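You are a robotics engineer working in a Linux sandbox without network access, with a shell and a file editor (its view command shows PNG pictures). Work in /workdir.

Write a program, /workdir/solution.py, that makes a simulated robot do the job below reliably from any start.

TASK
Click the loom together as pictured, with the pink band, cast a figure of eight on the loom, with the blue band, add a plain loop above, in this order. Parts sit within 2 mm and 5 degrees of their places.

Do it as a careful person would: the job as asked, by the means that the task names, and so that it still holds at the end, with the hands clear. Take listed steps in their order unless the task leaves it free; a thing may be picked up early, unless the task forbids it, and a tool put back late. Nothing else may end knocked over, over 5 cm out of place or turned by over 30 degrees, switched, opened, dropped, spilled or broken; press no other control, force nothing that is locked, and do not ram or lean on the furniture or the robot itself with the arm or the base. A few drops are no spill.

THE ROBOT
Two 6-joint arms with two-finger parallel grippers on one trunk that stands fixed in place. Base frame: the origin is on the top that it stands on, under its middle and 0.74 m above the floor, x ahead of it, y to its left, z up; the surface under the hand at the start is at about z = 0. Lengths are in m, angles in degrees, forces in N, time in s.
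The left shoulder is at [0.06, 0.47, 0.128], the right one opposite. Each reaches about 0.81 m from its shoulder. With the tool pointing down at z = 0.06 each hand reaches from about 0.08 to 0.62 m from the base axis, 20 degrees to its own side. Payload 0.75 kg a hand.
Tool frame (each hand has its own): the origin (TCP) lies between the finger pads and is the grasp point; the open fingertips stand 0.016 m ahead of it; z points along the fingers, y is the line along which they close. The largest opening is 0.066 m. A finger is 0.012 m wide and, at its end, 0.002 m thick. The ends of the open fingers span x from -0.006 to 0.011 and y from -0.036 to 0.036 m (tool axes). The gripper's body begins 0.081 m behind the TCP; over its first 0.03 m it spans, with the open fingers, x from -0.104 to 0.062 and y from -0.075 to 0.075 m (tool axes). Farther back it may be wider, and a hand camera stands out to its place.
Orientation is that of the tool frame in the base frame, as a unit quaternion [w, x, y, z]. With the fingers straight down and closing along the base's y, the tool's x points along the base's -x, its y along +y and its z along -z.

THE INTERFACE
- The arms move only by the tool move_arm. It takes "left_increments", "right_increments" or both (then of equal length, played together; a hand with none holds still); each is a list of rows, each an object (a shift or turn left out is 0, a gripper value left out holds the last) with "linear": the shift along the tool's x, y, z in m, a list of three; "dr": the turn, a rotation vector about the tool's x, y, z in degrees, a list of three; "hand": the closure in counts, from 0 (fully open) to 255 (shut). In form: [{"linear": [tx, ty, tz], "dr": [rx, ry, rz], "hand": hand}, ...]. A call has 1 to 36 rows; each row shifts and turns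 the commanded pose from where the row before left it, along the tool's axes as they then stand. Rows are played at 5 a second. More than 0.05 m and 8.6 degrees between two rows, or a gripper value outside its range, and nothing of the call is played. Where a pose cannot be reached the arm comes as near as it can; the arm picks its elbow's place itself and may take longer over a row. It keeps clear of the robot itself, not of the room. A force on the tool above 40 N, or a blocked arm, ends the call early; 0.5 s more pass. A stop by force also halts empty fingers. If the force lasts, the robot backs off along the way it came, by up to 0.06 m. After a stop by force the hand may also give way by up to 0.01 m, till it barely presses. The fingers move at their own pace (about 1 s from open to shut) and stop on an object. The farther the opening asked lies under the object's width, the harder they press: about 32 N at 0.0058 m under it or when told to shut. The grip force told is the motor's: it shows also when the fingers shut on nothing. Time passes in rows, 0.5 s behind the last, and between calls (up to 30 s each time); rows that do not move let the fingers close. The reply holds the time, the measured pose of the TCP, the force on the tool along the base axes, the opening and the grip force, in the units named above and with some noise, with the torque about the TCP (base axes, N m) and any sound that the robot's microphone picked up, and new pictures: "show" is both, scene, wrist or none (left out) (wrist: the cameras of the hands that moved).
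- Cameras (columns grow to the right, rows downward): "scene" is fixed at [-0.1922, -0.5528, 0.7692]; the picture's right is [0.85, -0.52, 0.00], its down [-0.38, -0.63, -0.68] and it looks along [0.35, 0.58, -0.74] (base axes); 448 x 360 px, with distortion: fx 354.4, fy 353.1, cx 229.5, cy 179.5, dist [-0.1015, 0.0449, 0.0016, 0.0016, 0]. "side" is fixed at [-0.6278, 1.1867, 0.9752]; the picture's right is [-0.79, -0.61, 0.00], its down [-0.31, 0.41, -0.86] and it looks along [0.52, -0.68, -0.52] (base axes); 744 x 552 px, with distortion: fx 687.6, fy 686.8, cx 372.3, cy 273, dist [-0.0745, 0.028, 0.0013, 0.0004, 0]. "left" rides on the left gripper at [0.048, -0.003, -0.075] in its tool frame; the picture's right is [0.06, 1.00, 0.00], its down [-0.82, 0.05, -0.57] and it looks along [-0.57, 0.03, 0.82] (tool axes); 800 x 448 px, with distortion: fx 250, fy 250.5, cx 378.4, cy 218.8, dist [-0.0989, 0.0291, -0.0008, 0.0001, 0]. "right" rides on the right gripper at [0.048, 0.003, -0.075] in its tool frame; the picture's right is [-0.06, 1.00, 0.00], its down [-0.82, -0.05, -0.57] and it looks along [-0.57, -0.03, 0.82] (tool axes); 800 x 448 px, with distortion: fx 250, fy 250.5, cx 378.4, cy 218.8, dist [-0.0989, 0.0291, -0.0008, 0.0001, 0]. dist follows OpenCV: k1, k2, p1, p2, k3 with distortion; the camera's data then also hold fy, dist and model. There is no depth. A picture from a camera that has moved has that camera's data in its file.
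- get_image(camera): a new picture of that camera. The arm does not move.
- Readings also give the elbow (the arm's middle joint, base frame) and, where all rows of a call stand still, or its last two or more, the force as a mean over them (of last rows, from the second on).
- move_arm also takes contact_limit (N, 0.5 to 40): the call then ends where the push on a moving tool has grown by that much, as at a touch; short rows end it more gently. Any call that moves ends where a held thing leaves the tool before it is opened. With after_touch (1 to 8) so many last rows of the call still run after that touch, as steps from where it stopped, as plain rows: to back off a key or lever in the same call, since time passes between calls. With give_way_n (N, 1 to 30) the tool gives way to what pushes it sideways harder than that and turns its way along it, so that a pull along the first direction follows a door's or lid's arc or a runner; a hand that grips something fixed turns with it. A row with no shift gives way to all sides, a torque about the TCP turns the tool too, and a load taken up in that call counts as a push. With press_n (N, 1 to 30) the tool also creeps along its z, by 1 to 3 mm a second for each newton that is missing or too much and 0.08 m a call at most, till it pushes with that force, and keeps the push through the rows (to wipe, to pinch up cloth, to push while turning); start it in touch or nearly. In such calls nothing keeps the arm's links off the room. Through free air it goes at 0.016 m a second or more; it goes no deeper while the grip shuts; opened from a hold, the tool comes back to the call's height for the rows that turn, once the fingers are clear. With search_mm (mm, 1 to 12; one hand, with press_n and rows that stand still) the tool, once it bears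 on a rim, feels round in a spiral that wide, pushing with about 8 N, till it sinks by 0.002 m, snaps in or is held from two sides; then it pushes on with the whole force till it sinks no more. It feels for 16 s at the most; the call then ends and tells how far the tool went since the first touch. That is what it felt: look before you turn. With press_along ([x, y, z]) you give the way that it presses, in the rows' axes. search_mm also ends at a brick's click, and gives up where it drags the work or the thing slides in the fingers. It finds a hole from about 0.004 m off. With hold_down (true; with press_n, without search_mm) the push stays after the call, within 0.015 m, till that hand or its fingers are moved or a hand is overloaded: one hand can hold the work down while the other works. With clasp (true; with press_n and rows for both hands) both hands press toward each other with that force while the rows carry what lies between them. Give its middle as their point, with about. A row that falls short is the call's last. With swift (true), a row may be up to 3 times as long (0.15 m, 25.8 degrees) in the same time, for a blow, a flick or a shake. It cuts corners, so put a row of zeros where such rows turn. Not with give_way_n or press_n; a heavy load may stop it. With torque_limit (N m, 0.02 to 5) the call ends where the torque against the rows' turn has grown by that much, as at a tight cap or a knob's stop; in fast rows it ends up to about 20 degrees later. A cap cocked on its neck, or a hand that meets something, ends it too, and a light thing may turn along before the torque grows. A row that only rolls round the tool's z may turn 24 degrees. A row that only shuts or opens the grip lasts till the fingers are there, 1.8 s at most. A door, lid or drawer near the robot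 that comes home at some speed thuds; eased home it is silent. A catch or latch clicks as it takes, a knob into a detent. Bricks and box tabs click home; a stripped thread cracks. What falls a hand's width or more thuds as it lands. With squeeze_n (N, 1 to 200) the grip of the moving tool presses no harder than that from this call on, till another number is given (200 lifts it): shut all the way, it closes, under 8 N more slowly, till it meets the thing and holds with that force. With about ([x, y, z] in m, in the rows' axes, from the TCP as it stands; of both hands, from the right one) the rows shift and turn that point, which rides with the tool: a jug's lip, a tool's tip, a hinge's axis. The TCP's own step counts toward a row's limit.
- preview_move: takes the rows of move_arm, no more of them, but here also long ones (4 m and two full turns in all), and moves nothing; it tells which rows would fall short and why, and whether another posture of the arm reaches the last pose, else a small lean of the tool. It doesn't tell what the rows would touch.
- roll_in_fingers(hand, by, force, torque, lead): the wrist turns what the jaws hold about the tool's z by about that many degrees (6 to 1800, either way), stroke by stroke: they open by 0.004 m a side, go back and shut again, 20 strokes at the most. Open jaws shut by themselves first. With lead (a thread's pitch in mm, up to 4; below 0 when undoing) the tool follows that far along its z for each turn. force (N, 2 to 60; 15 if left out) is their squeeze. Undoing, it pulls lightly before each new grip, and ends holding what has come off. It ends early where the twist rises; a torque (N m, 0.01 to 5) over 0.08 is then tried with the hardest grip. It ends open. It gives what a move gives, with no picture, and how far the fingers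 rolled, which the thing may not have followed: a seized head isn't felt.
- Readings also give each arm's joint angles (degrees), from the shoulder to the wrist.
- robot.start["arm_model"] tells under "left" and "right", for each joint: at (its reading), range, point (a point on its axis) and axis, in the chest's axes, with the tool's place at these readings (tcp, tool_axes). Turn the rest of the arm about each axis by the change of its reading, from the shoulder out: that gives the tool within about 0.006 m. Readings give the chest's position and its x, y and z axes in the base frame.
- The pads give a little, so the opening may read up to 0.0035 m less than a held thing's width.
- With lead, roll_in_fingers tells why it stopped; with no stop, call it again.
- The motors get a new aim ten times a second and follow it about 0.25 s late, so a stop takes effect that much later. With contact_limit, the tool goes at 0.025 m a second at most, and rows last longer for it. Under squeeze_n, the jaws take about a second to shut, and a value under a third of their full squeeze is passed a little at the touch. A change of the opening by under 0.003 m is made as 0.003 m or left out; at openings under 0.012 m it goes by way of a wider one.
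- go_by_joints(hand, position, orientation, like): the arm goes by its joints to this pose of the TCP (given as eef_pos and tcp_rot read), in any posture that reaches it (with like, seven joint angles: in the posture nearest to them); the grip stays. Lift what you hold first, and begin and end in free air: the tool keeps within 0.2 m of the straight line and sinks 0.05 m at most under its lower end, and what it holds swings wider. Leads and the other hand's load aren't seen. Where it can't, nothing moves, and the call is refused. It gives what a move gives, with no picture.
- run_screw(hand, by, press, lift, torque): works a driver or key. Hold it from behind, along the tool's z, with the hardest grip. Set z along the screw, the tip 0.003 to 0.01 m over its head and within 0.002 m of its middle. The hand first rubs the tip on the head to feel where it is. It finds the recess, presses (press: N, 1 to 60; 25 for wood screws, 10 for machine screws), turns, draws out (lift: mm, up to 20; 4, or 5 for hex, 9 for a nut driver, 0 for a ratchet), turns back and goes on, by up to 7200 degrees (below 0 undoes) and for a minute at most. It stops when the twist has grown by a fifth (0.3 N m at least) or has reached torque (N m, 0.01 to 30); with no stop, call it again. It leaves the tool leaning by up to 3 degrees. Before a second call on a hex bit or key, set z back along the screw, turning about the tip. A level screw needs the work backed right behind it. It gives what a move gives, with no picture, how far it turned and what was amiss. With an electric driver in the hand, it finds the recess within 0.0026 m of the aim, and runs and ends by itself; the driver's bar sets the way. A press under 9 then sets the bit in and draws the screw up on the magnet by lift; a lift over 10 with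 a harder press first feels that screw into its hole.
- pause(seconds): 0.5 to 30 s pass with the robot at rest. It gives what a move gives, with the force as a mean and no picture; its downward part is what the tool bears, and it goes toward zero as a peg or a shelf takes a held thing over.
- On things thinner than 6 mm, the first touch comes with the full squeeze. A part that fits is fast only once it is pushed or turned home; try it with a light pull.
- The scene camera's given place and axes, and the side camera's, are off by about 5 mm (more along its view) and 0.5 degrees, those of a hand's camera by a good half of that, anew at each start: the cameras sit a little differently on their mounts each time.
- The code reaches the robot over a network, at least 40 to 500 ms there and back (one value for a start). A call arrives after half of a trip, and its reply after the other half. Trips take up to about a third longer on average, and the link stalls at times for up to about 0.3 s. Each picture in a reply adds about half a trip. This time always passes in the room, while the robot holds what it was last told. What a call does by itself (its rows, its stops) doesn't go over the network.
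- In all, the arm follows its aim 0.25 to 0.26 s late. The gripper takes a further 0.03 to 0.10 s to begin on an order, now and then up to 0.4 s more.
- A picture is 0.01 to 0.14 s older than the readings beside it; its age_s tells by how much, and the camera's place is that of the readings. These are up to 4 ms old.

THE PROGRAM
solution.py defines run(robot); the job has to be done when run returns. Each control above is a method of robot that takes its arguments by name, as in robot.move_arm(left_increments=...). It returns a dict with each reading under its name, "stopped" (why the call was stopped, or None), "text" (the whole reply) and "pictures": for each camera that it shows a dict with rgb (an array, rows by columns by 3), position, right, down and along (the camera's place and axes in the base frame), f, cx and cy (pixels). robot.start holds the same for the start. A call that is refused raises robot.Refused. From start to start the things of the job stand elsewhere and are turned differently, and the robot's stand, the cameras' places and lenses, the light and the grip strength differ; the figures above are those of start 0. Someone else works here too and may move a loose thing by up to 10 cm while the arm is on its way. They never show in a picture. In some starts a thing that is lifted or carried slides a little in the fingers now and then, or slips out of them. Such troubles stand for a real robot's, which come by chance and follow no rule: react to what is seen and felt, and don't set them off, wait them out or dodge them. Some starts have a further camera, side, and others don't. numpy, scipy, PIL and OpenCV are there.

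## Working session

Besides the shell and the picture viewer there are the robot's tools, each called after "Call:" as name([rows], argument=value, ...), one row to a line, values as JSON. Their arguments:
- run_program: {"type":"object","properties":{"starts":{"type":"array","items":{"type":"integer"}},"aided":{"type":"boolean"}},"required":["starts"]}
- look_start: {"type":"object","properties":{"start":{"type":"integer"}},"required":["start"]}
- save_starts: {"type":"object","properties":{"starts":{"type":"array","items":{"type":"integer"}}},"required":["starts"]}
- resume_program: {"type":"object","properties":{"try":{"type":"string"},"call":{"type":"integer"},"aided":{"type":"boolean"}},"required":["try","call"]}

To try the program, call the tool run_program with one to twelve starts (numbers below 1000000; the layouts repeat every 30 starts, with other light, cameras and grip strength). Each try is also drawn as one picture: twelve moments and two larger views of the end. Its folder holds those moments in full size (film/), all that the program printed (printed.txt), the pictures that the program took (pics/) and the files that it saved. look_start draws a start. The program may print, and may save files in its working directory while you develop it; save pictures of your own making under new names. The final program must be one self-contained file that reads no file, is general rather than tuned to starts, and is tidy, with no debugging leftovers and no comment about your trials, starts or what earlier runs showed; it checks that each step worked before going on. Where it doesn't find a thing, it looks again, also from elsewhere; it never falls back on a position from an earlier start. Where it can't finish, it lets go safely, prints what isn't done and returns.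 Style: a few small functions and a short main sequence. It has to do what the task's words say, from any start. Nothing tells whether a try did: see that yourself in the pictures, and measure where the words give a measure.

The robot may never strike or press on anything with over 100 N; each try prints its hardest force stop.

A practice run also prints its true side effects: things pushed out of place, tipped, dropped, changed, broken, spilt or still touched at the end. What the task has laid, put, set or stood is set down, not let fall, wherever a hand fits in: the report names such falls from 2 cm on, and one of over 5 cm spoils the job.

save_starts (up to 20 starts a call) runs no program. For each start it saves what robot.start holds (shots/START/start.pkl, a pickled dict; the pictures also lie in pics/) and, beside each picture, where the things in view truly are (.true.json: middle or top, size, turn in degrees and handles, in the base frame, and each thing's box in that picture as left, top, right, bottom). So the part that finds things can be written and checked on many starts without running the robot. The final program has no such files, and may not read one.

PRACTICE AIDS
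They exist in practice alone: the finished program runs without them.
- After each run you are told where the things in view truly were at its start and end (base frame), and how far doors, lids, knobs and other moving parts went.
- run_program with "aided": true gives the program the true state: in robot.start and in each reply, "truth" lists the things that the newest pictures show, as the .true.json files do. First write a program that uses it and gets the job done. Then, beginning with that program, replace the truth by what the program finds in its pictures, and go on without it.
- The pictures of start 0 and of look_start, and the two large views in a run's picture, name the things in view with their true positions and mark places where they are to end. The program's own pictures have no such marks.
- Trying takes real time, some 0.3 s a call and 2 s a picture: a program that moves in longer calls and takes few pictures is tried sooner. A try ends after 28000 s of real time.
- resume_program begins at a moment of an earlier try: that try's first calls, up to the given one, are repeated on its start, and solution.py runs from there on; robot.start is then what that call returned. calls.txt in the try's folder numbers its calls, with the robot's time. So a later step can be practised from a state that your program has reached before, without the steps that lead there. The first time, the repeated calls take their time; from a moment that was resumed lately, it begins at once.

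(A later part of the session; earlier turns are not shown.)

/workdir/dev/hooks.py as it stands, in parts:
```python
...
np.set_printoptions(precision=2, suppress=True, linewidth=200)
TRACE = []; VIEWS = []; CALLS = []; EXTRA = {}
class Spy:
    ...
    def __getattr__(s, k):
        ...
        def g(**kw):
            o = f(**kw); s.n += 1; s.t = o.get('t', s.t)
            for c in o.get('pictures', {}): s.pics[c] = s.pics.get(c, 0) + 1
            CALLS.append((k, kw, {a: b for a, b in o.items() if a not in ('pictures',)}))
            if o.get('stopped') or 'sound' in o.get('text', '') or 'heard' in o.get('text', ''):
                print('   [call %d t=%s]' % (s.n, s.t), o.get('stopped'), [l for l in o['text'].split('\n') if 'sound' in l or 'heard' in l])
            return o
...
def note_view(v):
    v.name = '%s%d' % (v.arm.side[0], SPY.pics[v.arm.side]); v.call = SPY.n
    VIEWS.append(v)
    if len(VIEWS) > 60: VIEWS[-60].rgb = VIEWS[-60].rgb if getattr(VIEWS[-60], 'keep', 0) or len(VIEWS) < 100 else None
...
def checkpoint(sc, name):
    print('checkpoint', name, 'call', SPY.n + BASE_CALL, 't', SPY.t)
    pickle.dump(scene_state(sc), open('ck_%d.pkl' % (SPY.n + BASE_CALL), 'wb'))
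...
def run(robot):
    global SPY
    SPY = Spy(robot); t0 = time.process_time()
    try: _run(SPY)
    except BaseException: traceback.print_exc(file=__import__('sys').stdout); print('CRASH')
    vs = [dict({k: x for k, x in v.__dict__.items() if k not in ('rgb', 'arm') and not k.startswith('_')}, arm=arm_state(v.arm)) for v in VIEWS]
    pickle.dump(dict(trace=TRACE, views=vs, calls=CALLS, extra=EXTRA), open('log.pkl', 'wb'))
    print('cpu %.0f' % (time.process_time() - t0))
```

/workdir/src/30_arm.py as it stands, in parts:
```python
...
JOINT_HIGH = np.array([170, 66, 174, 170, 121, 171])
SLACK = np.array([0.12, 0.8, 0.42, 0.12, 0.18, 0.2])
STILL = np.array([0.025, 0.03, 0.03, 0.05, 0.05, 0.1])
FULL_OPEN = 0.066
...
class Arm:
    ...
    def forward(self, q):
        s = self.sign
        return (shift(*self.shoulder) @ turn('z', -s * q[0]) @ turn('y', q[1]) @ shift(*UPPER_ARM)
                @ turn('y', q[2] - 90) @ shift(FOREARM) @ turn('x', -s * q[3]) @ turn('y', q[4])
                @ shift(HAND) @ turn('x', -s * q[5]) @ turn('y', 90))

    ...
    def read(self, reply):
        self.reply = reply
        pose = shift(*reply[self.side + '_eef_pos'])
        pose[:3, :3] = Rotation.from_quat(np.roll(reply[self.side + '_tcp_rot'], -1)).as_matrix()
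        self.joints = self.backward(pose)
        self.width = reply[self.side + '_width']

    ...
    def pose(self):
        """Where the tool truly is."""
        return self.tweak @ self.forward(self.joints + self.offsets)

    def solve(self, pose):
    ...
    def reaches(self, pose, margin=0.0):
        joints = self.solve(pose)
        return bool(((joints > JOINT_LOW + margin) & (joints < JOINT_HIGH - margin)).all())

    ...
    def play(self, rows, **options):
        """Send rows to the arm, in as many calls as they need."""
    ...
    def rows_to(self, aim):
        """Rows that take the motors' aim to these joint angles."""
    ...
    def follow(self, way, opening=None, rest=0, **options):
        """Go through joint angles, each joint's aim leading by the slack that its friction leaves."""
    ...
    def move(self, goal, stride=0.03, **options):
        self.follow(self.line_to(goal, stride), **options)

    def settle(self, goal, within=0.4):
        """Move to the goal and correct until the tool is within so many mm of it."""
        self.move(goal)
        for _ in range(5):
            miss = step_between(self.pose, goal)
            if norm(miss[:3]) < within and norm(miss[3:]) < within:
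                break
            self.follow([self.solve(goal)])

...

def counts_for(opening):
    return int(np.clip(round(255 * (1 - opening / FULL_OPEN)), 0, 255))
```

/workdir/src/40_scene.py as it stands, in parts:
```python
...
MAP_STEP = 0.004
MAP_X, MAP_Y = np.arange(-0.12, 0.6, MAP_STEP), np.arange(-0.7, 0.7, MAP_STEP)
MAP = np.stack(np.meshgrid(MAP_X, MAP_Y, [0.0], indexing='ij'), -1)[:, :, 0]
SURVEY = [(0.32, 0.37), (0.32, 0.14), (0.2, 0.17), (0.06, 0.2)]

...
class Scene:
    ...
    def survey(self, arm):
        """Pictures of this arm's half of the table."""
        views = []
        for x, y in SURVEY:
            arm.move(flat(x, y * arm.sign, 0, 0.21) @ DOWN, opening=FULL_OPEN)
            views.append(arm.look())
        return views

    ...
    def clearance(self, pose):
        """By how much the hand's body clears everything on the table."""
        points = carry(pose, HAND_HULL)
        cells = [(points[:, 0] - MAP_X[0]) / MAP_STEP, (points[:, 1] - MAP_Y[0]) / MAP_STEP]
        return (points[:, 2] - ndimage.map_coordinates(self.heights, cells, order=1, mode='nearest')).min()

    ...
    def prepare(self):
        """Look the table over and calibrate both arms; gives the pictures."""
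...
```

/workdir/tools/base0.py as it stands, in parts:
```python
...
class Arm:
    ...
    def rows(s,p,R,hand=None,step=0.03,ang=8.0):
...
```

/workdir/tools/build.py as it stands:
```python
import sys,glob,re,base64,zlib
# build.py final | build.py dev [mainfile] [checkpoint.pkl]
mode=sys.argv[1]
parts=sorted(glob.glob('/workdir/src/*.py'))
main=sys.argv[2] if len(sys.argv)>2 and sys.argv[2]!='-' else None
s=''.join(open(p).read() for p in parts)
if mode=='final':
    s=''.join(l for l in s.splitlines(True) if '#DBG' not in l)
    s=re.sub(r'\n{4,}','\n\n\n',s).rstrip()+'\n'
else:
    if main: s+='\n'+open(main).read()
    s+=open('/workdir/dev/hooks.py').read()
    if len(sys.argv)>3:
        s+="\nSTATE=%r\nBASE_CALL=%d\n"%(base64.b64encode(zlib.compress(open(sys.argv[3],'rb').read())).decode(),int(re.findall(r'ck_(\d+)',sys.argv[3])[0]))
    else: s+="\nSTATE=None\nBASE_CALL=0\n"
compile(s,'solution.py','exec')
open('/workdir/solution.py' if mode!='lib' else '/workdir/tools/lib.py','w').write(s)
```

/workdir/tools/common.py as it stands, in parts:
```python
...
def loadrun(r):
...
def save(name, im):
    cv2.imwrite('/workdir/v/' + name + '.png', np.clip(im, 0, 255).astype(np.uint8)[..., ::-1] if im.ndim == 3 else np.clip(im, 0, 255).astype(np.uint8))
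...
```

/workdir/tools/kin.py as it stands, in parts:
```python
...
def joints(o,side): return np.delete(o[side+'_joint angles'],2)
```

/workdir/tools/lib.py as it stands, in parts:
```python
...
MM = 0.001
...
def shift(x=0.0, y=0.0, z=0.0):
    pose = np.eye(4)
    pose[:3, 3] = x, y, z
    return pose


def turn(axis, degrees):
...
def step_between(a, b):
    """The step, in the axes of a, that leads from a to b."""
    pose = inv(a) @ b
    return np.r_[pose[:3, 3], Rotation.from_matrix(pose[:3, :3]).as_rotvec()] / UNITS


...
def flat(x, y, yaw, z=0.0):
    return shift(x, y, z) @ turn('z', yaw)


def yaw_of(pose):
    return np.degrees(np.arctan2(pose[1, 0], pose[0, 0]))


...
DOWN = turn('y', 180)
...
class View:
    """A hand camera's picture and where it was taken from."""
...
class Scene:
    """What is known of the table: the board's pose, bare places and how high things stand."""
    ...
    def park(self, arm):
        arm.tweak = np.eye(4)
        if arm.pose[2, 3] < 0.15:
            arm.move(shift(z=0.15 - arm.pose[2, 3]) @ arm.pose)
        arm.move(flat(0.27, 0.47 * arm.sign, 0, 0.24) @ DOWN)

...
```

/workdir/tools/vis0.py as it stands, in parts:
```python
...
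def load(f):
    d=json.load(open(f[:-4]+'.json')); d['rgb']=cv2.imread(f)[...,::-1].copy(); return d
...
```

Call:
run_program(starts=[7])

```text
start 7: the program ran to its end; ended at 110 s after 66 calls; force stops 0; side effects: none; picture: runs/010_start7/film.png
truly, at the start (base frame, m): cross piece middle [0.171, -0.223, 0.005], turned -178.0 degrees; cross piece middle [0.117, -0.347, 0.005], turned -79.0 degrees; cross piece middle [0.322, -0.272, 0.005], turned -39.0 degrees; cross piece middle [0.364, 0.039, 0.005], turned 118.0 degrees; peg bar middle [0.151, 0.063, 0.004], turned 28.0 degrees; peg bar middle [0.185, 0.221, 0.004], turned 73.0 degrees; peg bar middle [0.33, 0.158, 0.004], turned 137.0 degrees; peg bar middle [0.167, -0.115, 0.004], turned 90.0 degrees; loom board middle [0.285, -0.08, 0.009], turned -90.0 degrees; cast-on chart middle [0.549, -0.3, 0.089], turned -90.0 degrees; leaflet middle [0.548, 0.187, 0.133], turned -79.0 degrees; notebook middle [0.585, -0.64, 0.007], turned -82.0 degrees
truly, at the end (base frame, m): cross piece middle [0.171, -0.223, 0.005], turned -178.0 degrees; cross piece middle [0.117, -0.347, 0.005], turned -79.0 degrees; cross piece middle [0.322, -0.272, 0.005], turned -39.0 degrees; cross piece middle [0.364, 0.039, 0.005], turned 118.0 degrees; peg bar middle [0.151, 0.063, 0.004], turned 28.0 degrees; peg bar middle [0.185, 0.221, 0.004], turned 73.0 degrees; peg bar middle [0.33, 0.158, 0.004], turned 137.0 degrees; peg bar middle [0.167, -0.115, 0.004], turned 90.0 degrees; loom board middle [0.285, -0.08, 0.009], turned -90.0 degrees; leaflet middle [0.548, 0.187, 0.133], turned -79.0 degrees
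ad [-0.08  0.33 -0.42 -0.12  0.18 -0.  ]
  fix [ 0.65  0.31 -1.51] [-0.12  0.5  -0.39  0.13  0.36 -0.34] lead [ 0.12 -0.8  -0.03 -0.12 -0.18  0.2 ]
  fix [ 0.65  0.61 -0.41] [ 0.08  0.26 -0.29 -0.23  0.16  0.57] lead [ 0.04 -0.8   0.42  0.11 -0.18 -0.2 ]
  fix [0.05 0.51 0.29] [ 0.06  0.12 -0.22 -0.06  0.21 -0.08] lead [-0.12 -0.8   0.42  0.12 -0.18 -0.12]
  fix [-0.55 -0.49  0.99] [-0.03 -0.31  0.24  0.13 -0.12 -0.02] lead [-0.09 -0.49  0.18 -0.01 -0.06 -0.06]
  down [-0.35  0.01  3.09] [-0.02 -0.54  0.13  0.15 -0.04 -0.03] lead [ 0.12  0.8   0.29 -0.12 -0.14  0.01]
  down [-0.25 -1.59 -0.51] [ 0.01 -0.27  0.51 -0.22 -0.35 -0.06] lead [-0.04  0.8  -0.09  0.12  0.17  0.03]
  down [-0.95 -0.79 -2.51] [-0.05  0.33  0.06  0.25  0.14 -0.23] lead [ 0.07  0.47 -0.42 -0.12 -0.18  0.17]
move [-0.25 -2.35 -2.94] [-0.13  0.13  0.36  0.06  0.08 -0.01] lead [ 0.12  0.67 -0.42 -0.12  0.1  -0.19]
  fix [ 0.55 -0.05 -0.94] [-0.04  0.16 -0.09 -0.06  0.03 -0.23] lead [ 0.12 -0.8  -0.33 -0.06 -0.18  0.2 ]
  fix [-0.05 -0.25 -1.64] [-0.01  0.05  0.25  0.   -0.29 -0.11] lead [ 0.12 -0.8   0.17  0.12  0.18  0.2 ]
  fix [-0.45 -0.65 -1.04] [ 0.02  0.08  0.07 -0.02  0.1   0.38] lead [-0.03 -0.8  -0.42  0.02  0.08 -0.18]
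  fix [0.15 1.05 1.26] [ 0.06  0.02 -0.28 -0.04  0.1   0.09] lead [-0.04 -0.8  -0.14  0.02 -0.18 -0.2 ]
  down [-0.55  1.25  1.86] [ 0.17 -0.27  0.09 -0.12 -0.29  0.23] lead [-0.12  0.8   0.33  0.08  0.11 -0.14]
  down [ 0.95  0.95 -1.44] [ 0.04  0.26 -0.16 -0.21 -0.22  0.01] lead [-0.12  0.54  0.42  0.12  0.04 -0.12]
  down [ 0.55  0.25 -0.24] [-0.07  0.04 -0.03  0.06 -0.12  0.04] lead [-0.05 -0.04  0.42  0.06 -0.06 -0.04]
move [ 1.6   0.82 -2.32] [ 0.05  0.52 -0.44 -0.55  0.14  0.07] lead [0.07 0.28 0.02 0.12 0.04 0.13]
  fix [-0.2   1.32 -2.12] [-0.02  0.49 -0.42  0.2   0.1   0.25] lead [-0.1  -0.8   0.42 -0.08 -0.18 -0.18]
  fix [ 0.5  -0.08 -3.42] [-0.01  0.52 -0.21 -0.12  0.14  0.11] lead [-0.01 -0.8   0.42 -0.   -0.18 -0.2 ]
  fix [-0.4  -1.28 -4.22] [-0.    0.23  0.45  0.03 -0.31  0.09] lead [-0.01 -0.8  -0.03  0.09  0.13 -0.2 ]
  fix [-0.3  -1.48 -1.12] [-0.03 -0.07  0.34  0.06 -0.02  0.05] lead [ 0.03 -0.73 -0.42 -0.03  0.18  0.04]
  down [0.1  0.12 5.68] [-0.01 -0.64 -0.03  0.    0.2  -0.03] lead [ 0.12  0.8   0.42 -0.12 -0.18  0.08]
  down [-0.4   0.22  1.18] [ 0.03 -0.53  0.69  0.06 -0.85 -0.01] lead [-0.04  0.8  -0.27 -0.06  0.18 -0.02]
  down [ 0.   -0.98 -1.92] [-0.01  0.02  0.36 -0.03 -0.26 -0.02] lead [-0.11  0.78 -0.42 -0.08  0.18  0.01]
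cpu 0
```

```bash
cd /workdir && cat runs/010_start7/printed.txt
```

```text
move [-2.77 -3.3  -5.07] [ 0.38  0.15  0.73 -0.54  0.17  0.35] lead [-0.12  0.65 -0.42  0.12  0.01 -0.15]
  fix [-1.57  2.    0.13] [ 0.24  0.21 -0.38 -0.    0.06  0.1 ] lead [-0.12 -0.8  -0.04  0.12 -0.18 -0.2 ]
  fix [-0.07  1.7   1.03] [ 0.03  0.21 -0.57  0.11  0.23 -0.13] lead [-0.12 -0.8   0.42 -0.12 -0.18 -0.07]
  fix [ 0.63 -0.7  -1.67] [-0.14  0.15  0.08  0.13  0.   -0.05] lead [ 0.02 -0.8   0.34 -0.12 -0.18  0.2 ]
  fix [1.03 0.4  0.53] [-0.05  0.14 -0.34 -0.12  0.21  0.19] lead [ 0.12 -0.8  -0.08 -0.   -0.18 -0.2 ]
  down [-0.37 -0.2   0.03] [ 0.12 -0.15  0.25 -0.24 -0.21  0.29] lead [-0.02  0.8   0.17  0.12  0.03 -0.2 ]
  down [-1.87 -0.7  -1.57] [ 0.08 -0.02  0.35  0.25 -0.11  0.14] lead [-0.12  0.8   0.07 -0.12 -0.07 -0.2 ]
  down [-1.47 -0.1  -0.17] [ 0.11 -0.03  0.09  0.12  0.05  0.19] lead [-0.12  0.8   0.33 -0.12 -0.18 -0.2 ]
move [ 0.13 -1.13 -3.28] [ 0.03  0.35  0.19 -0.23 -0.12 -0.16] lead [-0.12 -0.8   0.23  0.12 -0.06 -0.04]
  fix [ 0.03 -0.83 -0.48] [-0.12 -0.19  0.38  0.17 -0.36 -0.28] lead [ 0.   -0.61 -0.42 -0.05  0.18  0.2 ]
  fix [ 0.93 -0.03  1.72] [-0.12 -0.19 -0.1  -0.01  0.12 -0.31] lead [ 0.12  0.8  -0.32 -0.11  0.06  0.2 ]
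  fix [-0.27  0.17  1.32] [ 0.1  -0.24  0.06 -0.11 -0.06  0.57] lead [ 0.02  0.8   0.36  0.1  -0.12 -0.2 ]
  fix [-0.27 -0.03  1.02] [-0.09 -0.16  0.02  0.26  0.04 -0.39] lead [-0.03  0.8  -0.42 -0.12  0.14  0.19]
  down [-0.07  0.27 -1.38] [-0.07  0.24 -0.06  0.2  -0.04 -0.24] lead [ 0.12  0.56  0.42 -0.12 -0.14  0.2 ]
  down [-0.27 -0.33 -1.08] [-0.06  0.02  0.2   0.18 -0.24  0.16] lead [ 0.12  0.78  0.22 -0.12  0.06  0.04]
  down [ 1.03 -0.03  0.02] [ 0.06  0.12 -0.18 -0.46  0.17  0.2 ] lead [ 0.06  0.68  0.42  0.12 -0.18 -0.2 ]
move [-2.44  0.04 -2.46] [ 0.38  0.31  0.15 -0.02  0.02  0.21] lead [-0.12 -0.8   0.27  0.09  0.16 -0.2 ]
  fix [ 0.16 -1.46  0.14] [-0.21 -0.26  0.29  0.1  -0.11 -0.44] lead [ 0.09 -0.54 -0.42 -0.12  0.13  0.2 ]
  fix [1.16 0.84 2.04] [-0.05 -0.21 -0.18 -0.08 -0.01  0.28] lead [ 0.12  0.8  -0.24 -0.04  0.18 -0.08]
  fix [1.26 1.14 0.74] [-0.09 -0.08 -0.06  0.02 -0.35 -0.06] lead [ 0.12  0.8   0.42  0.1   0.18 -0.14]
  fix [ 0.26 -0.06 -0.56] [-0.09  0.12 -0.02  0.09 -0.01 -0.2 ] lead [ 0.12  0.68  0.42 -0.07  0.18  0.14]
  down [-0.14 -0.16  0.84] [ 0.   -0.22  0.09  0.01 -0.03 -0.18] lead [ 0.1   0.8   0.33 -0.11 -0.15  0.2 ]
  down [0.66 0.44 0.54] [-0.06 -0.03 -0.08  0.01 -0.05 -0.13] lead [ 0.06  0.8   0.42 -0.   -0.13  0.2 ]
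  down [-0.14 -0.56 -0.76] [-0.08  0.04  0.12  0.09 -0.08 -0.2 ] lead [ 0.12  0.76  0.3  -0.09 -0.1   0.2 ]
move [ 0.34 -0.55 -2.27] [ 0.11  0.34 -0.1  -0.41  0.18  0.52] lead [ 0.01  0.46 -0.32  0.12 -0.   -0.2 ]
  fix [-0.56  0.15 -1.57] [ 0.04  0.4  -0.33  0.07  0.4  -0.06] lead [-0.12 -0.8   0.42  0.05 -0.18 -0.14]
  fix [ 0.04 -0.45 -2.07] [-0.    0.35 -0.15 -0.05  0.26  0.05] lead [-0.12 -0.8   0.42 -0.07 -0.18 -0.11]
  fix [ 0.14 -0.65 -3.77] [-0.03  0.35  0.18 -0.04 -0.19  0.02] lead [ 0.02 -0.8   0.24 -0.01  0.01  0.03]
  fix [0.74 0.75 1.13] [-0.03 -0.27  0.22 -0.06 -0.53  0.02] lead [ 0.12 -0.53 -0.42  0.03  0.18  0.  ]
  down [-0.06  0.05  3.03] [ 0.04 -0.5   0.2  -0.07 -0.17  0.1 ] lead [ 0.08  0.8   0.22  0.12 -0.01 -0.08]
  down [-0.86 -0.75  0.23] [-0.07 -0.1   0.12  0.35  0.13 -0.02] lead [-0.05  0.8   0.3  -0.12 -0.18 -0.18]
  down [-0.46 -0.35 -0.97] [-0.06 -0.    0.2   0.25 -0.18  0.02] lead [ 0.12  0.8   0.22 -0.12 -0.   -0.05]
move [ 1.09  0.42 -2.05] [ 0.1   0.44 -0.17 -0.51 -0.02  0.39] lead [ 0.02 -0.8   0.42  0.12 -0.16 -0.19]
  fix [-1.11 -1.08  0.15] [ 0.05 -0.24  0.31  0.13 -0.07  0.04] lead [-0.12 -0.56  0.11 -0.01  0.04 -0.2 ]
  fix [-0.11  0.22  1.75] [ 0.09 -0.26 -0.02 -0.13  0.05  0.2 ] lead [-0.12  0.8  -0.4   0.01  0.13 -0.16]
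  fix [0.59 1.72 2.45] [-0.01 -0.24 -0.18 -0.01 -0.15  0.05] lead [-0.11  0.8   0.17  0.12  0.18 -0.2 ]
  fix [ 0.19 -0.88 -0.35] [-0.07 -0.03  0.12  0.    0.03  0.09] lead [ 0.06  0.8   0.3  -0.01  0.15 -0.04]
  down [-0.41 -1.28 -1.15] [ 0.    0.01  0.23  0.   -0.02  0.16] lead [ 0.12  0.79  0.19 -0.   -0.16 -0.07]
  down [-0.61 -1.58 -0.35] [ 0.02 -0.24  0.43  0.   -0.19  0.18] lead [-0.02  0.8  -0.01  0.    0.01 -0.2 ]
  down [ 0.39  0.82 -0.65] [-0.02  0.14 -0.07 -0.   -0.19  0.03] lead [ 0.04  0.66 -0.34  0.    0.01 -0.2 ]
move [-1.45 -1.39 -6.21] [-0.04  0.47  0.64  0.24 -0.58 -0.2 ] lead [-0.08  0.33 -0.42 -0.12  0.18 -0.  ]
  fix [ 0.65  0.31 -1.51] [-0.12  0.5  -0.39  0.13  0.36 -0.34] lead [ 0.12 -0.8  -0.03 -0.12 -0.18  0.2 ]
  fix [ 0.65  0.61 -0.41] [ 0.08  0.26 -0.29 -0.23  0.16  0.57] lead [ 0.04 -0.8   0.42  0.11 -0.18 -0.2 ]
  fix [0.05 0.51 0.29] [ 0.06  0.12 -0.22 -0.06  0.21 -0.08] lead [-0.12 -0.8   0.42  0.12 -0.18 -0.12]
  fix [-0.55 -0.49  0.99] [-0.03 -0.31  0.24  0.13 -0.12 -0.02] lead [-0.09 -0.49  0.18 -0.01 -0.06 -0.06]
  down [-0.35  0.01  3.09] [-0.02 -0.54  0.13  0.15 -0.04 -0.03] lead [ 0.12  0.8   0.29 -0.12 -0.14  0.01]
  down [-0.25 -1.59 -0.51] [ 0.01 -0.27  0.51 -0.22 -0.35 -0.06] lead [-0.04  0.8  -0.09  0.12  0.17  0.03]
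  down [-0.95 -0.79 -2.51] [-0.05  0.33  0.06  0.25  0.14 -0.23] lead [ 0.07  0.47 -0.42 -0.12 -0.18  0.17]
move [-0.25 -2.35 -2.94] [-0.13  0.13  0.36  0.06  0.08 -0.01] lead [ 0.12  0.67 -0.42 -0.12  0.1  -0.19]
  fix [ 0.55 -0.05 -0.94] [-0.04  0.16 -0.09 -0.06  0.03 -0.23] lead [ 0.12 -0.8  -0.33 -0.06 -0.18  0.2 ]
  fix [-0.05 -0.25 -1.64] [-0.01  0.05  0.25  0.   -0.29 -0.11] lead [ 0.12 -0.8   0.17  0.12  0.18  0.2 ]
  fix [-0.45 -0.65 -1.04] [ 0.02  0.08  0.07 -0.02  0.1   0.38] lead [-0.03 -0.8  -0.42  0.02  0.08 -0.18]
  fix [0.15 1.05 1.26] [ 0.06  0.02 -0.28 -0.04  0.1   0.09] lead [-0.04 -0.8  -0.14  0.02 -0.18 -0.2 ]
  down [-0.55  1.25  1.86] [ 0.17 -0.27  0.09 -0.12 -0.29  0.23] lead [-0.12  0.8   0.33  0.08  0.11 -0.14]
  down [ 0.95  0.95 -1.44] [ 0.04  0.26 -0.16 -0.21 -0.22  0.01] lead [-0.12  0.54  0.42  0.12  0.04 -0.12]
  down [ 0.55  0.25 -0.24] [-0.07  0.04 -0.03  0.06 -0.12  0.04] lead [-0.05 -0.04  0.42  0.06 -0.06 -0.04]
move [ 1.6   0.82 -2.32] [ 0.05  0.52 -0.44 -0.55  0.14  0.07] lead [0.07 0.28 0.02 0.12 0.04 0.13]
  fix [-0.2   1.32 -2.12] [-0.02  0.49 -0.42  0.2   0.1   0.25] lead [-0.1  -0.8   0.42 -0.08 -0.18 -0.18]
  fix [ 0.5  -0.08 -3.42] [-0.01  0.52 -0.21 -0.12  0.14  0.11] lead [-0.01 -0.8   0.42 -0.   -0.18 -0.2 ]
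  fix [-0.4  -1.28 -4.22] [-0.    0.23  0.45  0.03 -0.31  0.09] lead [-0.01 -0.8  -0.03  0.09  0.13 -0.2 ]
  fix [-0.3  -1.48 -1.12] [-0.03 -0.07  0.34  0.06 -0.02  0.05] lead [ 0.03 -0.73 -0.42 -0.03  0.18  0.04]
  down [0.1  0.12 5.68] [-0.01 -0.64 -0.03  0.    0.2  -0.03] lead [ 0.12  0.8   0.42 -0.12 -0.18  0.08]
  down [-0.4   0.22  1.18] [ 0.03 -0.53  0.69  0.06 -0.85 -0.01] lead [-0.04  0.8  -0.27 -0.06  0.18 -0.02]
  down [ 0.   -0.98 -1.92] [-0.01  0.02  0.36 -0.03 -0.26 -0.02] lead [-0.11  0.78 -0.42 -0.08  0.18  0.01]
cpu 0
```

```bash
cd /workdir && cat > dev/m2.py <<'EOF'
def run(robot):
    sc = Scene(robot)
    for a in sc.arms: sc.park(a)
    a = sc.arms[1]
    a.move(flat(0.22, -0.1, 20, 0.08) @ DOWN); a.read(robot.pause(seconds=25))
    L = EXTRA['id'] = []
    for j, d in ((5, 0.07), (0, 0.04), (2, 0.07), (4, 0.07), (1, 0.1)):
        q0 = a.joints.copy(); a0 = a.aim.copy()
        for k in list(range(1, 25)) + list(range(23, -1, -1)):
            a.play(a.rows_to(a0 + np.eye(6)[j] * d * k))
            L.append((j, a.aim - a0, a.joints - q0, np.delete(a.reply['right_joint angles'], 2) - q0, a.reply['t']))
        a.read(robot.pause(seconds=25))
EOF
python3 tools/build.py dev dev/m2.py
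cat > tools/t13.py <<'EOF'
from common import *
log,V=loadrun(sys.argv[1]); L=log['extra']['id']
im=np.full((600,1500,3),255,np.uint8); cols=[(255,0,0),(0,160,0),(0,0,255),(200,150,0),(200,0,200),(0,180,180)]
for y in range(-1,5): cv2.line(im,(0,480-y*100),(1500,480-y*100),(220,220,220))
for i in range(1,len(L)):
    p=lambda i,v:(int(i*1490/len(L)),int(480-200*v))
    cv2.line(im,p(i-1,L[i-1][1].sum()),p(i,L[i][1].sum()),(0,0,0),1,cv2.LINE_AA)
    for j in range(6): cv2.line(im,p(i-1,L[i-1][2][j]),p(i,L[i][2][j]),cols[j],1,cv2.LINE_AA)
save('a',im)
EOF
```

```text
(no output)
```

Call:
run_program(starts=[7])

```text
start 7: the program ran to its end; ended at 426 s after 249 calls; force stops 0; side effects: none; picture: runs/011_start7/film.png
truly, at the start (base frame, m): cross piece middle [0.171, -0.223, 0.005], turned -178.0 degrees; cross piece middle [0.117, -0.347, 0.005], turned -79.0 degrees; cross piece middle [0.322, -0.272, 0.005], turned -39.0 degrees; cross piece middle [0.364, 0.039, 0.005], turned 118.0 degrees; peg bar middle [0.151, 0.063, 0.004], turned 28.0 degrees; peg bar middle [0.185, 0.221, 0.004], turned 73.0 degrees; peg bar middle [0.33, 0.158, 0.004], turned 137.0 degrees; peg bar middle [0.167, -0.115, 0.004], turned 90.0 degrees; loom board middle [0.285, -0.08, 0.009], turned -90.0 degrees; cast-on chart middle [0.549, -0.3, 0.089], turned -90.0 degrees; leaflet middle [0.548, 0.187, 0.133], turned -79.0 degrees; notebook middle [0.585, -0.64, 0.007], turned -82.0 degrees
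truly, at the end (base frame, m): cross piece middle [0.171, -0.223, 0.005], turned -178.0 degrees; cross piece middle [0.117, -0.347, 0.005], turned -79.0 degrees; cross piece middle [0.322, -0.272, 0.005], turned -39.0 degrees; cross piece middle [0.364, 0.039, 0.005], turned 118.0 degrees; peg bar middle [0.151, 0.063, 0.004], turned 28.0 degrees; peg bar middle [0.185, 0.221, 0.004], turned 73.0 degrees; peg bar middle [0.33, 0.158, 0.004], turned 137.0 degrees; peg bar middle [0.167, -0.115, 0.004], turned 90.0 degrees; loom board middle [0.285, -0.08, 0.009], turned -90.0 degrees; cast-on chart middle [0.549, -0.3, 0.089], turned -90.0 degrees; leaflet middle [0.548, 0.187, 0.133], turned -79.0 degrees
cpu 1
```

```bash
cd /workdir && python3 tools/t13.py 011
```

```text
(no output)
```

View /workdir/v/a.png

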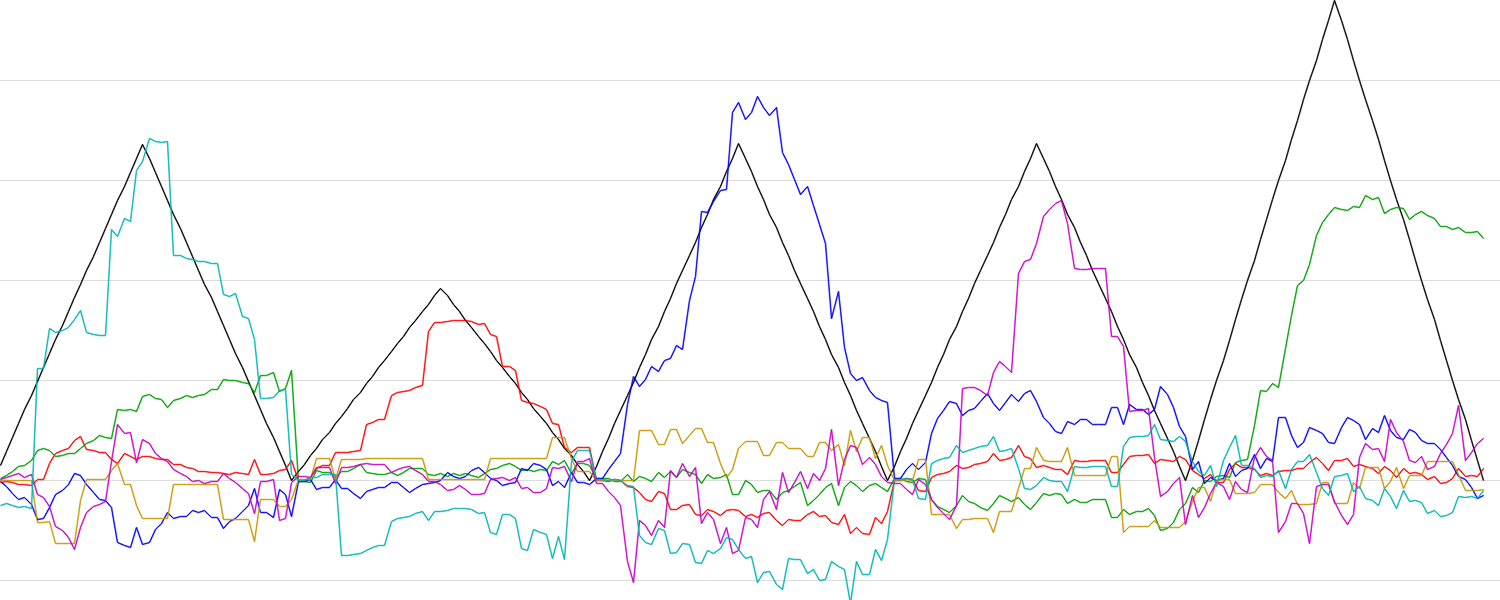

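```bash
cd /workdir && cat > dev/m2.py <<'EOF'
def run(robot):
    sc = Scene(robot)
    for a in sc.arms: sc.park(a)
    a = sc.arms[1]
    a.move(flat(0.22, -0.1, 20, 0.08) @ DOWN); a.read(robot.pause(seconds=30)); a.read(robot.pause(seconds=30))
    L = EXTRA['id'] = []
    def ramp(rows, n):
        P0 = a.forward(a.joints); q0 = a.joints.copy(); tot = np.zeros(6)
        for k in range(n):
            a.play(rows(k))
            for r in rows(k): tot = tot + np.r_[np.array(r.get('linear', [0, 0, 0])) * 1e3, r.get('dr', [0, 0, 0])]
            L.append((tot, step_between(P0, a.forward(a.joints)), np.delete(a.reply['right_joint angles'], 2) - q0, a.reply['t']))
        a.read(robot.pause(seconds=30)); a.read(robot.pause(seconds=30))
    ramp(lambda k: [{}], 25)
    ramp(lambda k: [{'dr': [0, 0, 0.1]}], 30)
    ramp(lambda k: [{'dr': [0, 0, 3]}, {'dr': [0, 0, -3]}, {}, {}], 15)
    ramp(lambda k: [{'linear': [0.0002, 0, 0]}], 30)
    ramp(lambda k: [{'linear': [0.01, 0, 0]}, {}, {'linear': [-0.005, 0, 0]}, {'linear': [-0.005, 0, 0]}, {}, {}], 15)
EOF
python3 tools/build.py dev dev/m2.py
cat > tools/t13.py <<'EOF'
from common import *
log,V=loadrun(sys.argv[1]); L=log['extra']['id']
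im=np.full((750,1500,3),255,np.uint8); cols=[(255,0,0),(0,160,0),(0,0,255),(200,150,0),(200,0,200),(0,180,180)]
for y0 in (125,375,625):
  for y in range(-2,3): cv2.line(im,(0,y0-y*50),(1500,y0-y*50),(220,220,220) if y else (0,0,0))
for i in range(1,len(L)):
    p=lambda i,v,y0:(int(i*1490/len(L)),int(y0-v))
    for j in range(6):
        sc,y0=(50,125) if j<3 else (200,375)
        cv2.line(im,p(i-1,sc*(L[i-1][1]-L[i-1][0])[j],y0),p(i,sc*(L[i][1]-L[i][0])[j],y0),cols[j%3],1,cv2.LINE_AA)
        cv2.line(im,p(i-1,100*L[i-1][2][j],625),p(i,100*L[i][2][j],625),cols[j],1,cv2.LINE_AA)
save('a',im)
EOF
```

```text
(no output)
```

Call:
run_program(starts=[7])

```text
start 7: the program ran to its end; ended at 530 s after 130 calls; force stops 0; side effects: none; picture: runs/012_start7/film.png
truly, at the start (base frame, m): cross piece middle [0.171, -0.223, 0.005], turned -178.0 degrees; cross piece middle [0.117, -0.347, 0.005], turned -79.0 degrees; cross piece middle [0.322, -0.272, 0.005], turned -39.0 degrees; cross piece middle [0.364, 0.039, 0.005], turned 118.0 degrees; peg bar middle [0.151, 0.063, 0.004], turned 28.0 degrees; peg bar middle [0.185, 0.221, 0.004], turned 73.0 degrees; peg bar middle [0.33, 0.158, 0.004], turned 137.0 degrees; peg bar middle [0.167, -0.115, 0.004], turned 90.0 degrees; loom board middle [0.285, -0.08, 0.009], turned -90.0 degrees; cast-on chart middle [0.549, -0.3, 0.089], turned -90.0 degrees; leaflet middle [0.548, 0.187, 0.133], turned -79.0 degrees; notebook middle [0.585, -0.64, 0.007], turned -82.0 degrees
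truly, at the end (base frame, m): cross piece middle [0.171, -0.223, 0.005], turned -178.0 degrees; cross piece middle [0.117, -0.347, 0.005], turned -79.0 degrees; cross piece middle [0.322, -0.272, 0.005], turned -39.0 degrees; cross piece middle [0.364, 0.039, 0.005], turned 118.0 degrees; peg bar middle [0.151, 0.063, 0.004], turned 28.0 degrees; peg bar middle [0.185, 0.221, 0.004], turned 73.0 degrees; peg bar middle [0.33, 0.158, 0.004], turned 137.0 degrees; peg bar middle [0.167, -0.115, 0.004], turned 90.0 degrees; loom board middle [0.285, -0.08, 0.009], turned -90.0 degrees; cast-on chart middle [0.549, -0.3, 0.089], turned -90.0 degrees; leaflet middle [0.548, 0.187, 0.133], turned -79.0 degrees
cpu 0
```

```bash
cd /workdir && python3 tools/t13.py 012
```

```text
(no output)
```

View /workdir/v/a.png

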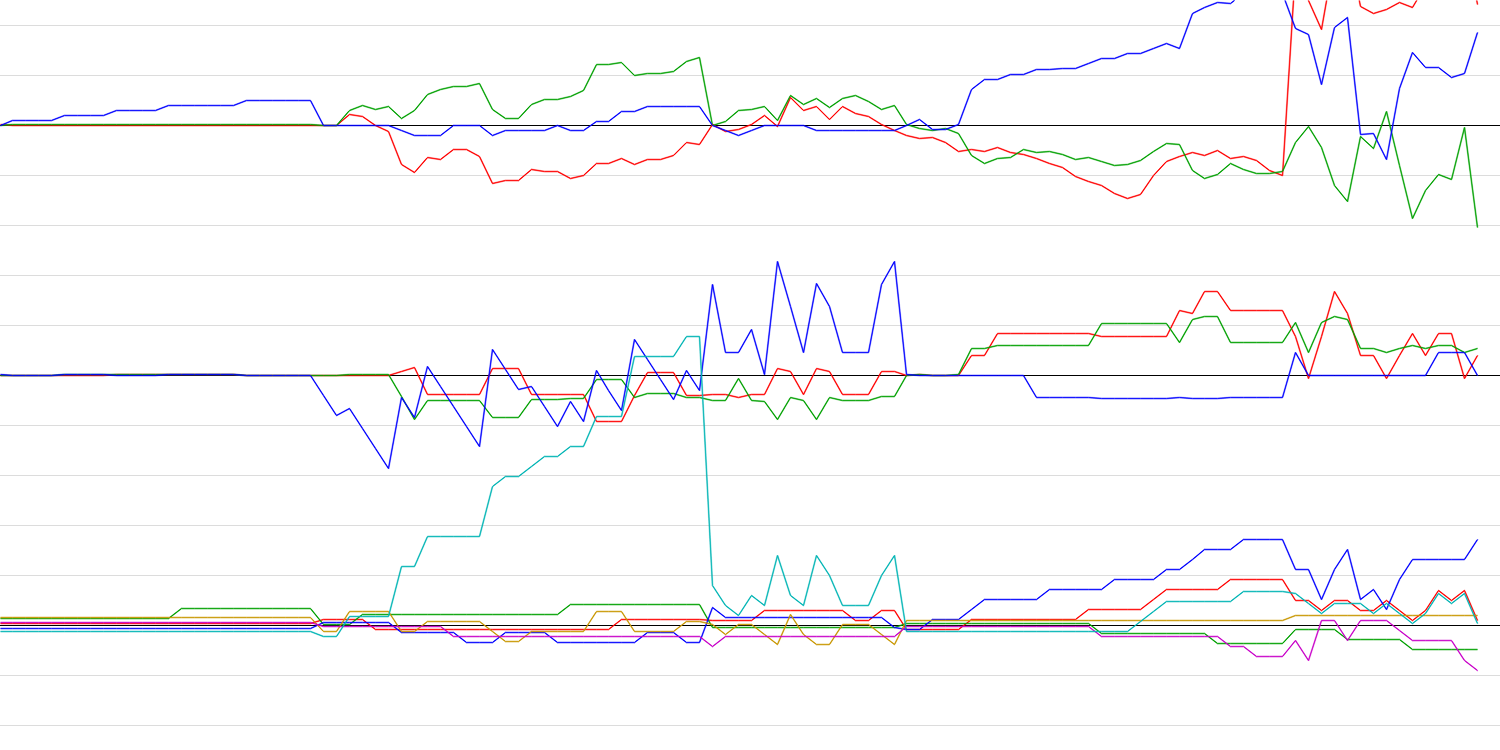

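```bash
cd /workdir && python3 - <<'EOF'
s=open('src/30_arm.py').read()
old=s[s.index('    def settle(self'):s.index('def counts_for')]
new='''    def correction(self, goal):
        """Joint angles for a small correction; the stiff shoulder and elbow rest if the others can do it."""
        miss = step_between(goal, self.pose)
        slope = np.array([step_between(goal, self.pose_at(self.joints + 0.1 * e)) - miss for e in np.eye(6)]).T / 0.1
        free = np.ones(6)
        for joint, least in ((1, 0.3), (2, 0.12)):
            free[joint] = abs(np.linalg.lstsq(slope * free, -miss, rcond=1e-4)[0][joint]) > least
        return self.joints + np.linalg.lstsq(slope * free, -miss, rcond=1e-4)[0]

    def settle(self, goal, across=0.6, upright=1.0, tries=8):
        """Correct until the tool is within so many mm of the goal, level and in height."""
        for _ in range(tries):
            miss = (self.pose - goal)[:3, 3] / MM
            TRACE.append(('settle', _, miss, step_between(goal, self.pose)[3:]))  #DBG
            if norm(miss[:2]) < across and abs(miss[2]) < upright and norm(step_between(goal, self.pose)[3:]) < 1.2:
                return True
            self.follow([self.correction(goal)], rest=1)
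        return False

    def look(self, rest=1):
        """A picture from this hand's camera, once the arm has come to rest."""
        view = View(self, self.play([{}] * rest, show='wrist')['pictures'][self.side])
        note_view(view)  #DBG
        return view


'''
s=s.replace(old,new)
s=s.replace('''        return self.tweak @ self.forward(self.joints + self.offsets)
''','''        return self.pose_at(self.joints)

    def pose_at(self, joints):
        return self.tweak @ self.forward(joints + self.offsets)
''')
s=s.replace("SLACK = np.array([0.12, 0.8, 0.42, 0.12, 0.18, 0.2])","SLACK = np.array([0.12, 0.95, 0.45, 0.12, 0.18, 0.2])")
open('src/30_arm.py','w').write(s)
s=open('src/40_scene.py').read()
s=s.replace("SURVEY = [(0.32, 0.37), (0.32, 0.14), (0.2, 0.17), (0.06, 0.2)]","SURVEY = [(0.3, 0.4, -15), (0.3, 0.14, -15), (0.24, 0.3, 0), (0.2, 0.14, 0), (0.08, 0.2, 0), (-0.03, 0.22, 10)]")
s=s.replace('''        for x, y in SURVEY:
            arm.move(flat(x, y * arm.sign, 0, 0.21) @ DOWN, opening=FULL_OPEN)''','''        for x, y, tilt in SURVEY:
            arm.move(flat(x, y * arm.sign, 0, 0.21) @ turn('y', tilt) @ DOWN, opening=FULL_OPEN)''')
s=s.replace("np.arange(-0.12, 0.6, MAP_STEP)","np.arange(-0.24, 0.6, MAP_STEP)")
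open('src/40_scene.py','w').write(s)
s=open('dev/hooks.py').read()
s=s.replace("            for c in o.get('pictures', {})","            if 'truth' in o: s.truth = o['truth']; TRUTH.append((s.n, o['truth']))\n            for c in o.get('pictures', {})").replace("EXTRA = {}","EXTRA = {}; TRUTH = []").replace("extra=EXTRA)","extra=EXTRA, truth=TRUTH)")
open('dev/hooks.py','w').write(s)
EOF
cat > dev/m4.py <<'EOF'
def run(robot):
    sc = Scene(robot)
    views = sc.prepare()
    checkpoint(sc, 'prepared')
    print(sc.board[:3, 3] * 1e3, yaw_of(sc.board))
    parts = {}
    for n, tr in TRUTH:
        for t in (tr['things'] if isinstance(tr, dict) else tr):
            if t['name'] in ('cross piece', 'peg bar'): parts[tuple(t['centre'])] = t
    EXTRA['parts'] = parts; EXTRA['close'] = []
    for a in sc.arms:
        for c, t in sorted(parts.items(), key=lambda x: -x[0][1] * a.sign):
            if c[1] * a.sign < 0 or (c[1] == 0 and a.sign < 0): continue
            yaw = [v for k, v in t.items() if 'turn' in k or 'yaw' in k][0]
            for h, extra in ((0.05, 0), (0.06, 180)):
                pose = flat(c[0], c[1], yaw + 90 + extra, h) @ DOWN @ shift(-0.015)
                up = shift(z=0.07) @ pose
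                if a.reaches(pose, 2) and a.reaches(up, 2) and sc.clearance(pose) > 0.015:
                    try:
                        a.move(shift(z=0.14 - a.pose[2, 3]) @ a.pose); a.move(up); a.move(pose)
                    except Trouble as e:
                        print('trouble', e); continue
                    if not extra: a.settle(pose)
                    v = a.look(); EXTRA['close'].append((v.name, c, extra))
                else: print('skip', t['name'], c, extra, a.reaches(pose, 2), sc.clearance(pose))
        sc.park(a)
EOF
python3 tools/build.py dev dev/m4.py; python3 -c "
import json;print(json.load(open('shots/0/pics/000_scene.true.json'))['things'][:3])"
```

```text
[{'name': 'cross piece', 'centre': [0.259, -0.112, 0.005], 'size': [0.014, 0.043, 0.009], 'yaw': -147.0, 'tilt': 0, 'foot_top_z': [0.0, 0.009], 'box': [278, 200, 294, 209]}, {'name': 'cross piece', 'centre': [0.063, -0.325, 0.005], 'size': [0.014, 0.043, 0.009], 'yaw': 63.0, 'tilt': 0, 'foot_top_z': [0.0, 0.009], 'box': [264, 300, 284, 309]}, {'name': 'cross piece', 'centre': [0.353, -0.039, 0.005], 'size': [0.014, 0.043, 0.009], 'yaw': -43.0, 'tilt': 0, 'foot_top_z': [0.0, 0.009], 'box': [293, 171, 299, 182]}]
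```

Call:
run_program(starts=[0], aided=true)

```text
start 0: the program ran to its end; ended at 295 s after 150 calls; force stops 0; side effects: none; picture: runs/013_start0/film.png
truly, at the start (base frame, m): cross piece middle [0.259, -0.112, 0.005], turned -147.0 degrees; cross piece middle [0.063, -0.325, 0.005], turned 63.0 degrees; cross piece middle [0.353, -0.039, 0.005], turned -43.0 degrees; cross piece middle [0.254, -0.192, 0.005], turned 102.0 degrees; peg bar middle [0.09, 0.2, 0.004], turned 172.0 degrees; peg bar middle [0.325, 0.124, 0.004], turned -117.0 degrees; peg bar middle [0.196, 0.273, 0.004], turned -77.0 degrees; peg bar middle [0.254, 0.211, 0.004], turned 84.0 degrees; loom board middle [0.185, -0.03, 0.009], turned -90.0 degrees; cast-on chart middle [0.449, -0.25, 0.089], turned -90.0 degrees; leaflet middle [0.505, 0.191, 0.133], turned -93.0 degrees
truly, at the end (base frame, m): cross piece middle [0.259, -0.112, 0.005], turned -147.0 degrees; cross piece middle [0.063, -0.325, 0.005], turned 63.0 degrees; cross piece middle [0.353, -0.039, 0.005], turned -43.0 degrees; cross piece middle [0.254, -0.192, 0.005], turned 102.0 degrees; peg bar middle [0.09, 0.2, 0.004], turned 172.0 degrees; peg bar middle [0.325, 0.124, 0.004], turned -117.0 degrees; peg bar middle [0.196, 0.273, 0.004], turned -77.0 degrees; peg bar middle [0.254, 0.211, 0.004], turned 84.0 degrees; pink band middle [0.295, -0.004, 0.015]; loom board middle [0.185, -0.03, 0.009], turned -90.0 degrees; blue band middle [0.295, -0.056, 0.015]; cast-on chart middle [0.449, -0.25, 0.089], turned -90.0 degrees; notebook middle [0.485, -0.59, 0.007], turned -82.0 degrees; leaflet middle [0.505, 0.191, 0.133], turned -93.0 degrees
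calib 24 24 28 335.7 [ 1.05 -0.08  0.23 -3.59  0.32 -0.   -0.5   0.58  2.16 -0.04  0.01 -0.05 -1.16 -0.   -0.25  2.9   1.13 -0.75 -0.03 -1.03 -2.31  0.03 -0.02  0.04 -2.56  6.94 -0.85]
calib 24 24 28 128.8 [ 0.89 -0.11  0.29 -3.84  0.17 -0.4  -1.52  0.43  2.93 -0.17  0.33 -0.21 -1.53  0.26 -0.7   2.99  1.38 -1.34  0.51 -3.02 -2.39 -0.04 -0.24  0.17 -0.22  7.57 -0.9 ]
calib 24 24 28 103.0 [ 0.99 -0.15  0.35 -3.83  0.15 -0.31 -1.49  0.44  2.94 -0.17  0.31 -0.21 -1.44  0.19 -0.59  3.01  1.35 -1.27  0.49 -3.   -2.38 -0.04 -0.23  0.17 -1.06  7.5  -0.89]
checkpoint prepared call 66 t 134.7
[185.77 -26.11   0.  ] 0.04566257582265793
skip cross piece (0.063, -0.325, 0.005) 0 True -0.03900000000000001
skip cross piece (0.063, -0.325, 0.005) 180 True -0.029000000000000026
skip cross piece (0.353, -0.039, 0.005) 180 False 0.114
cpu 6
```

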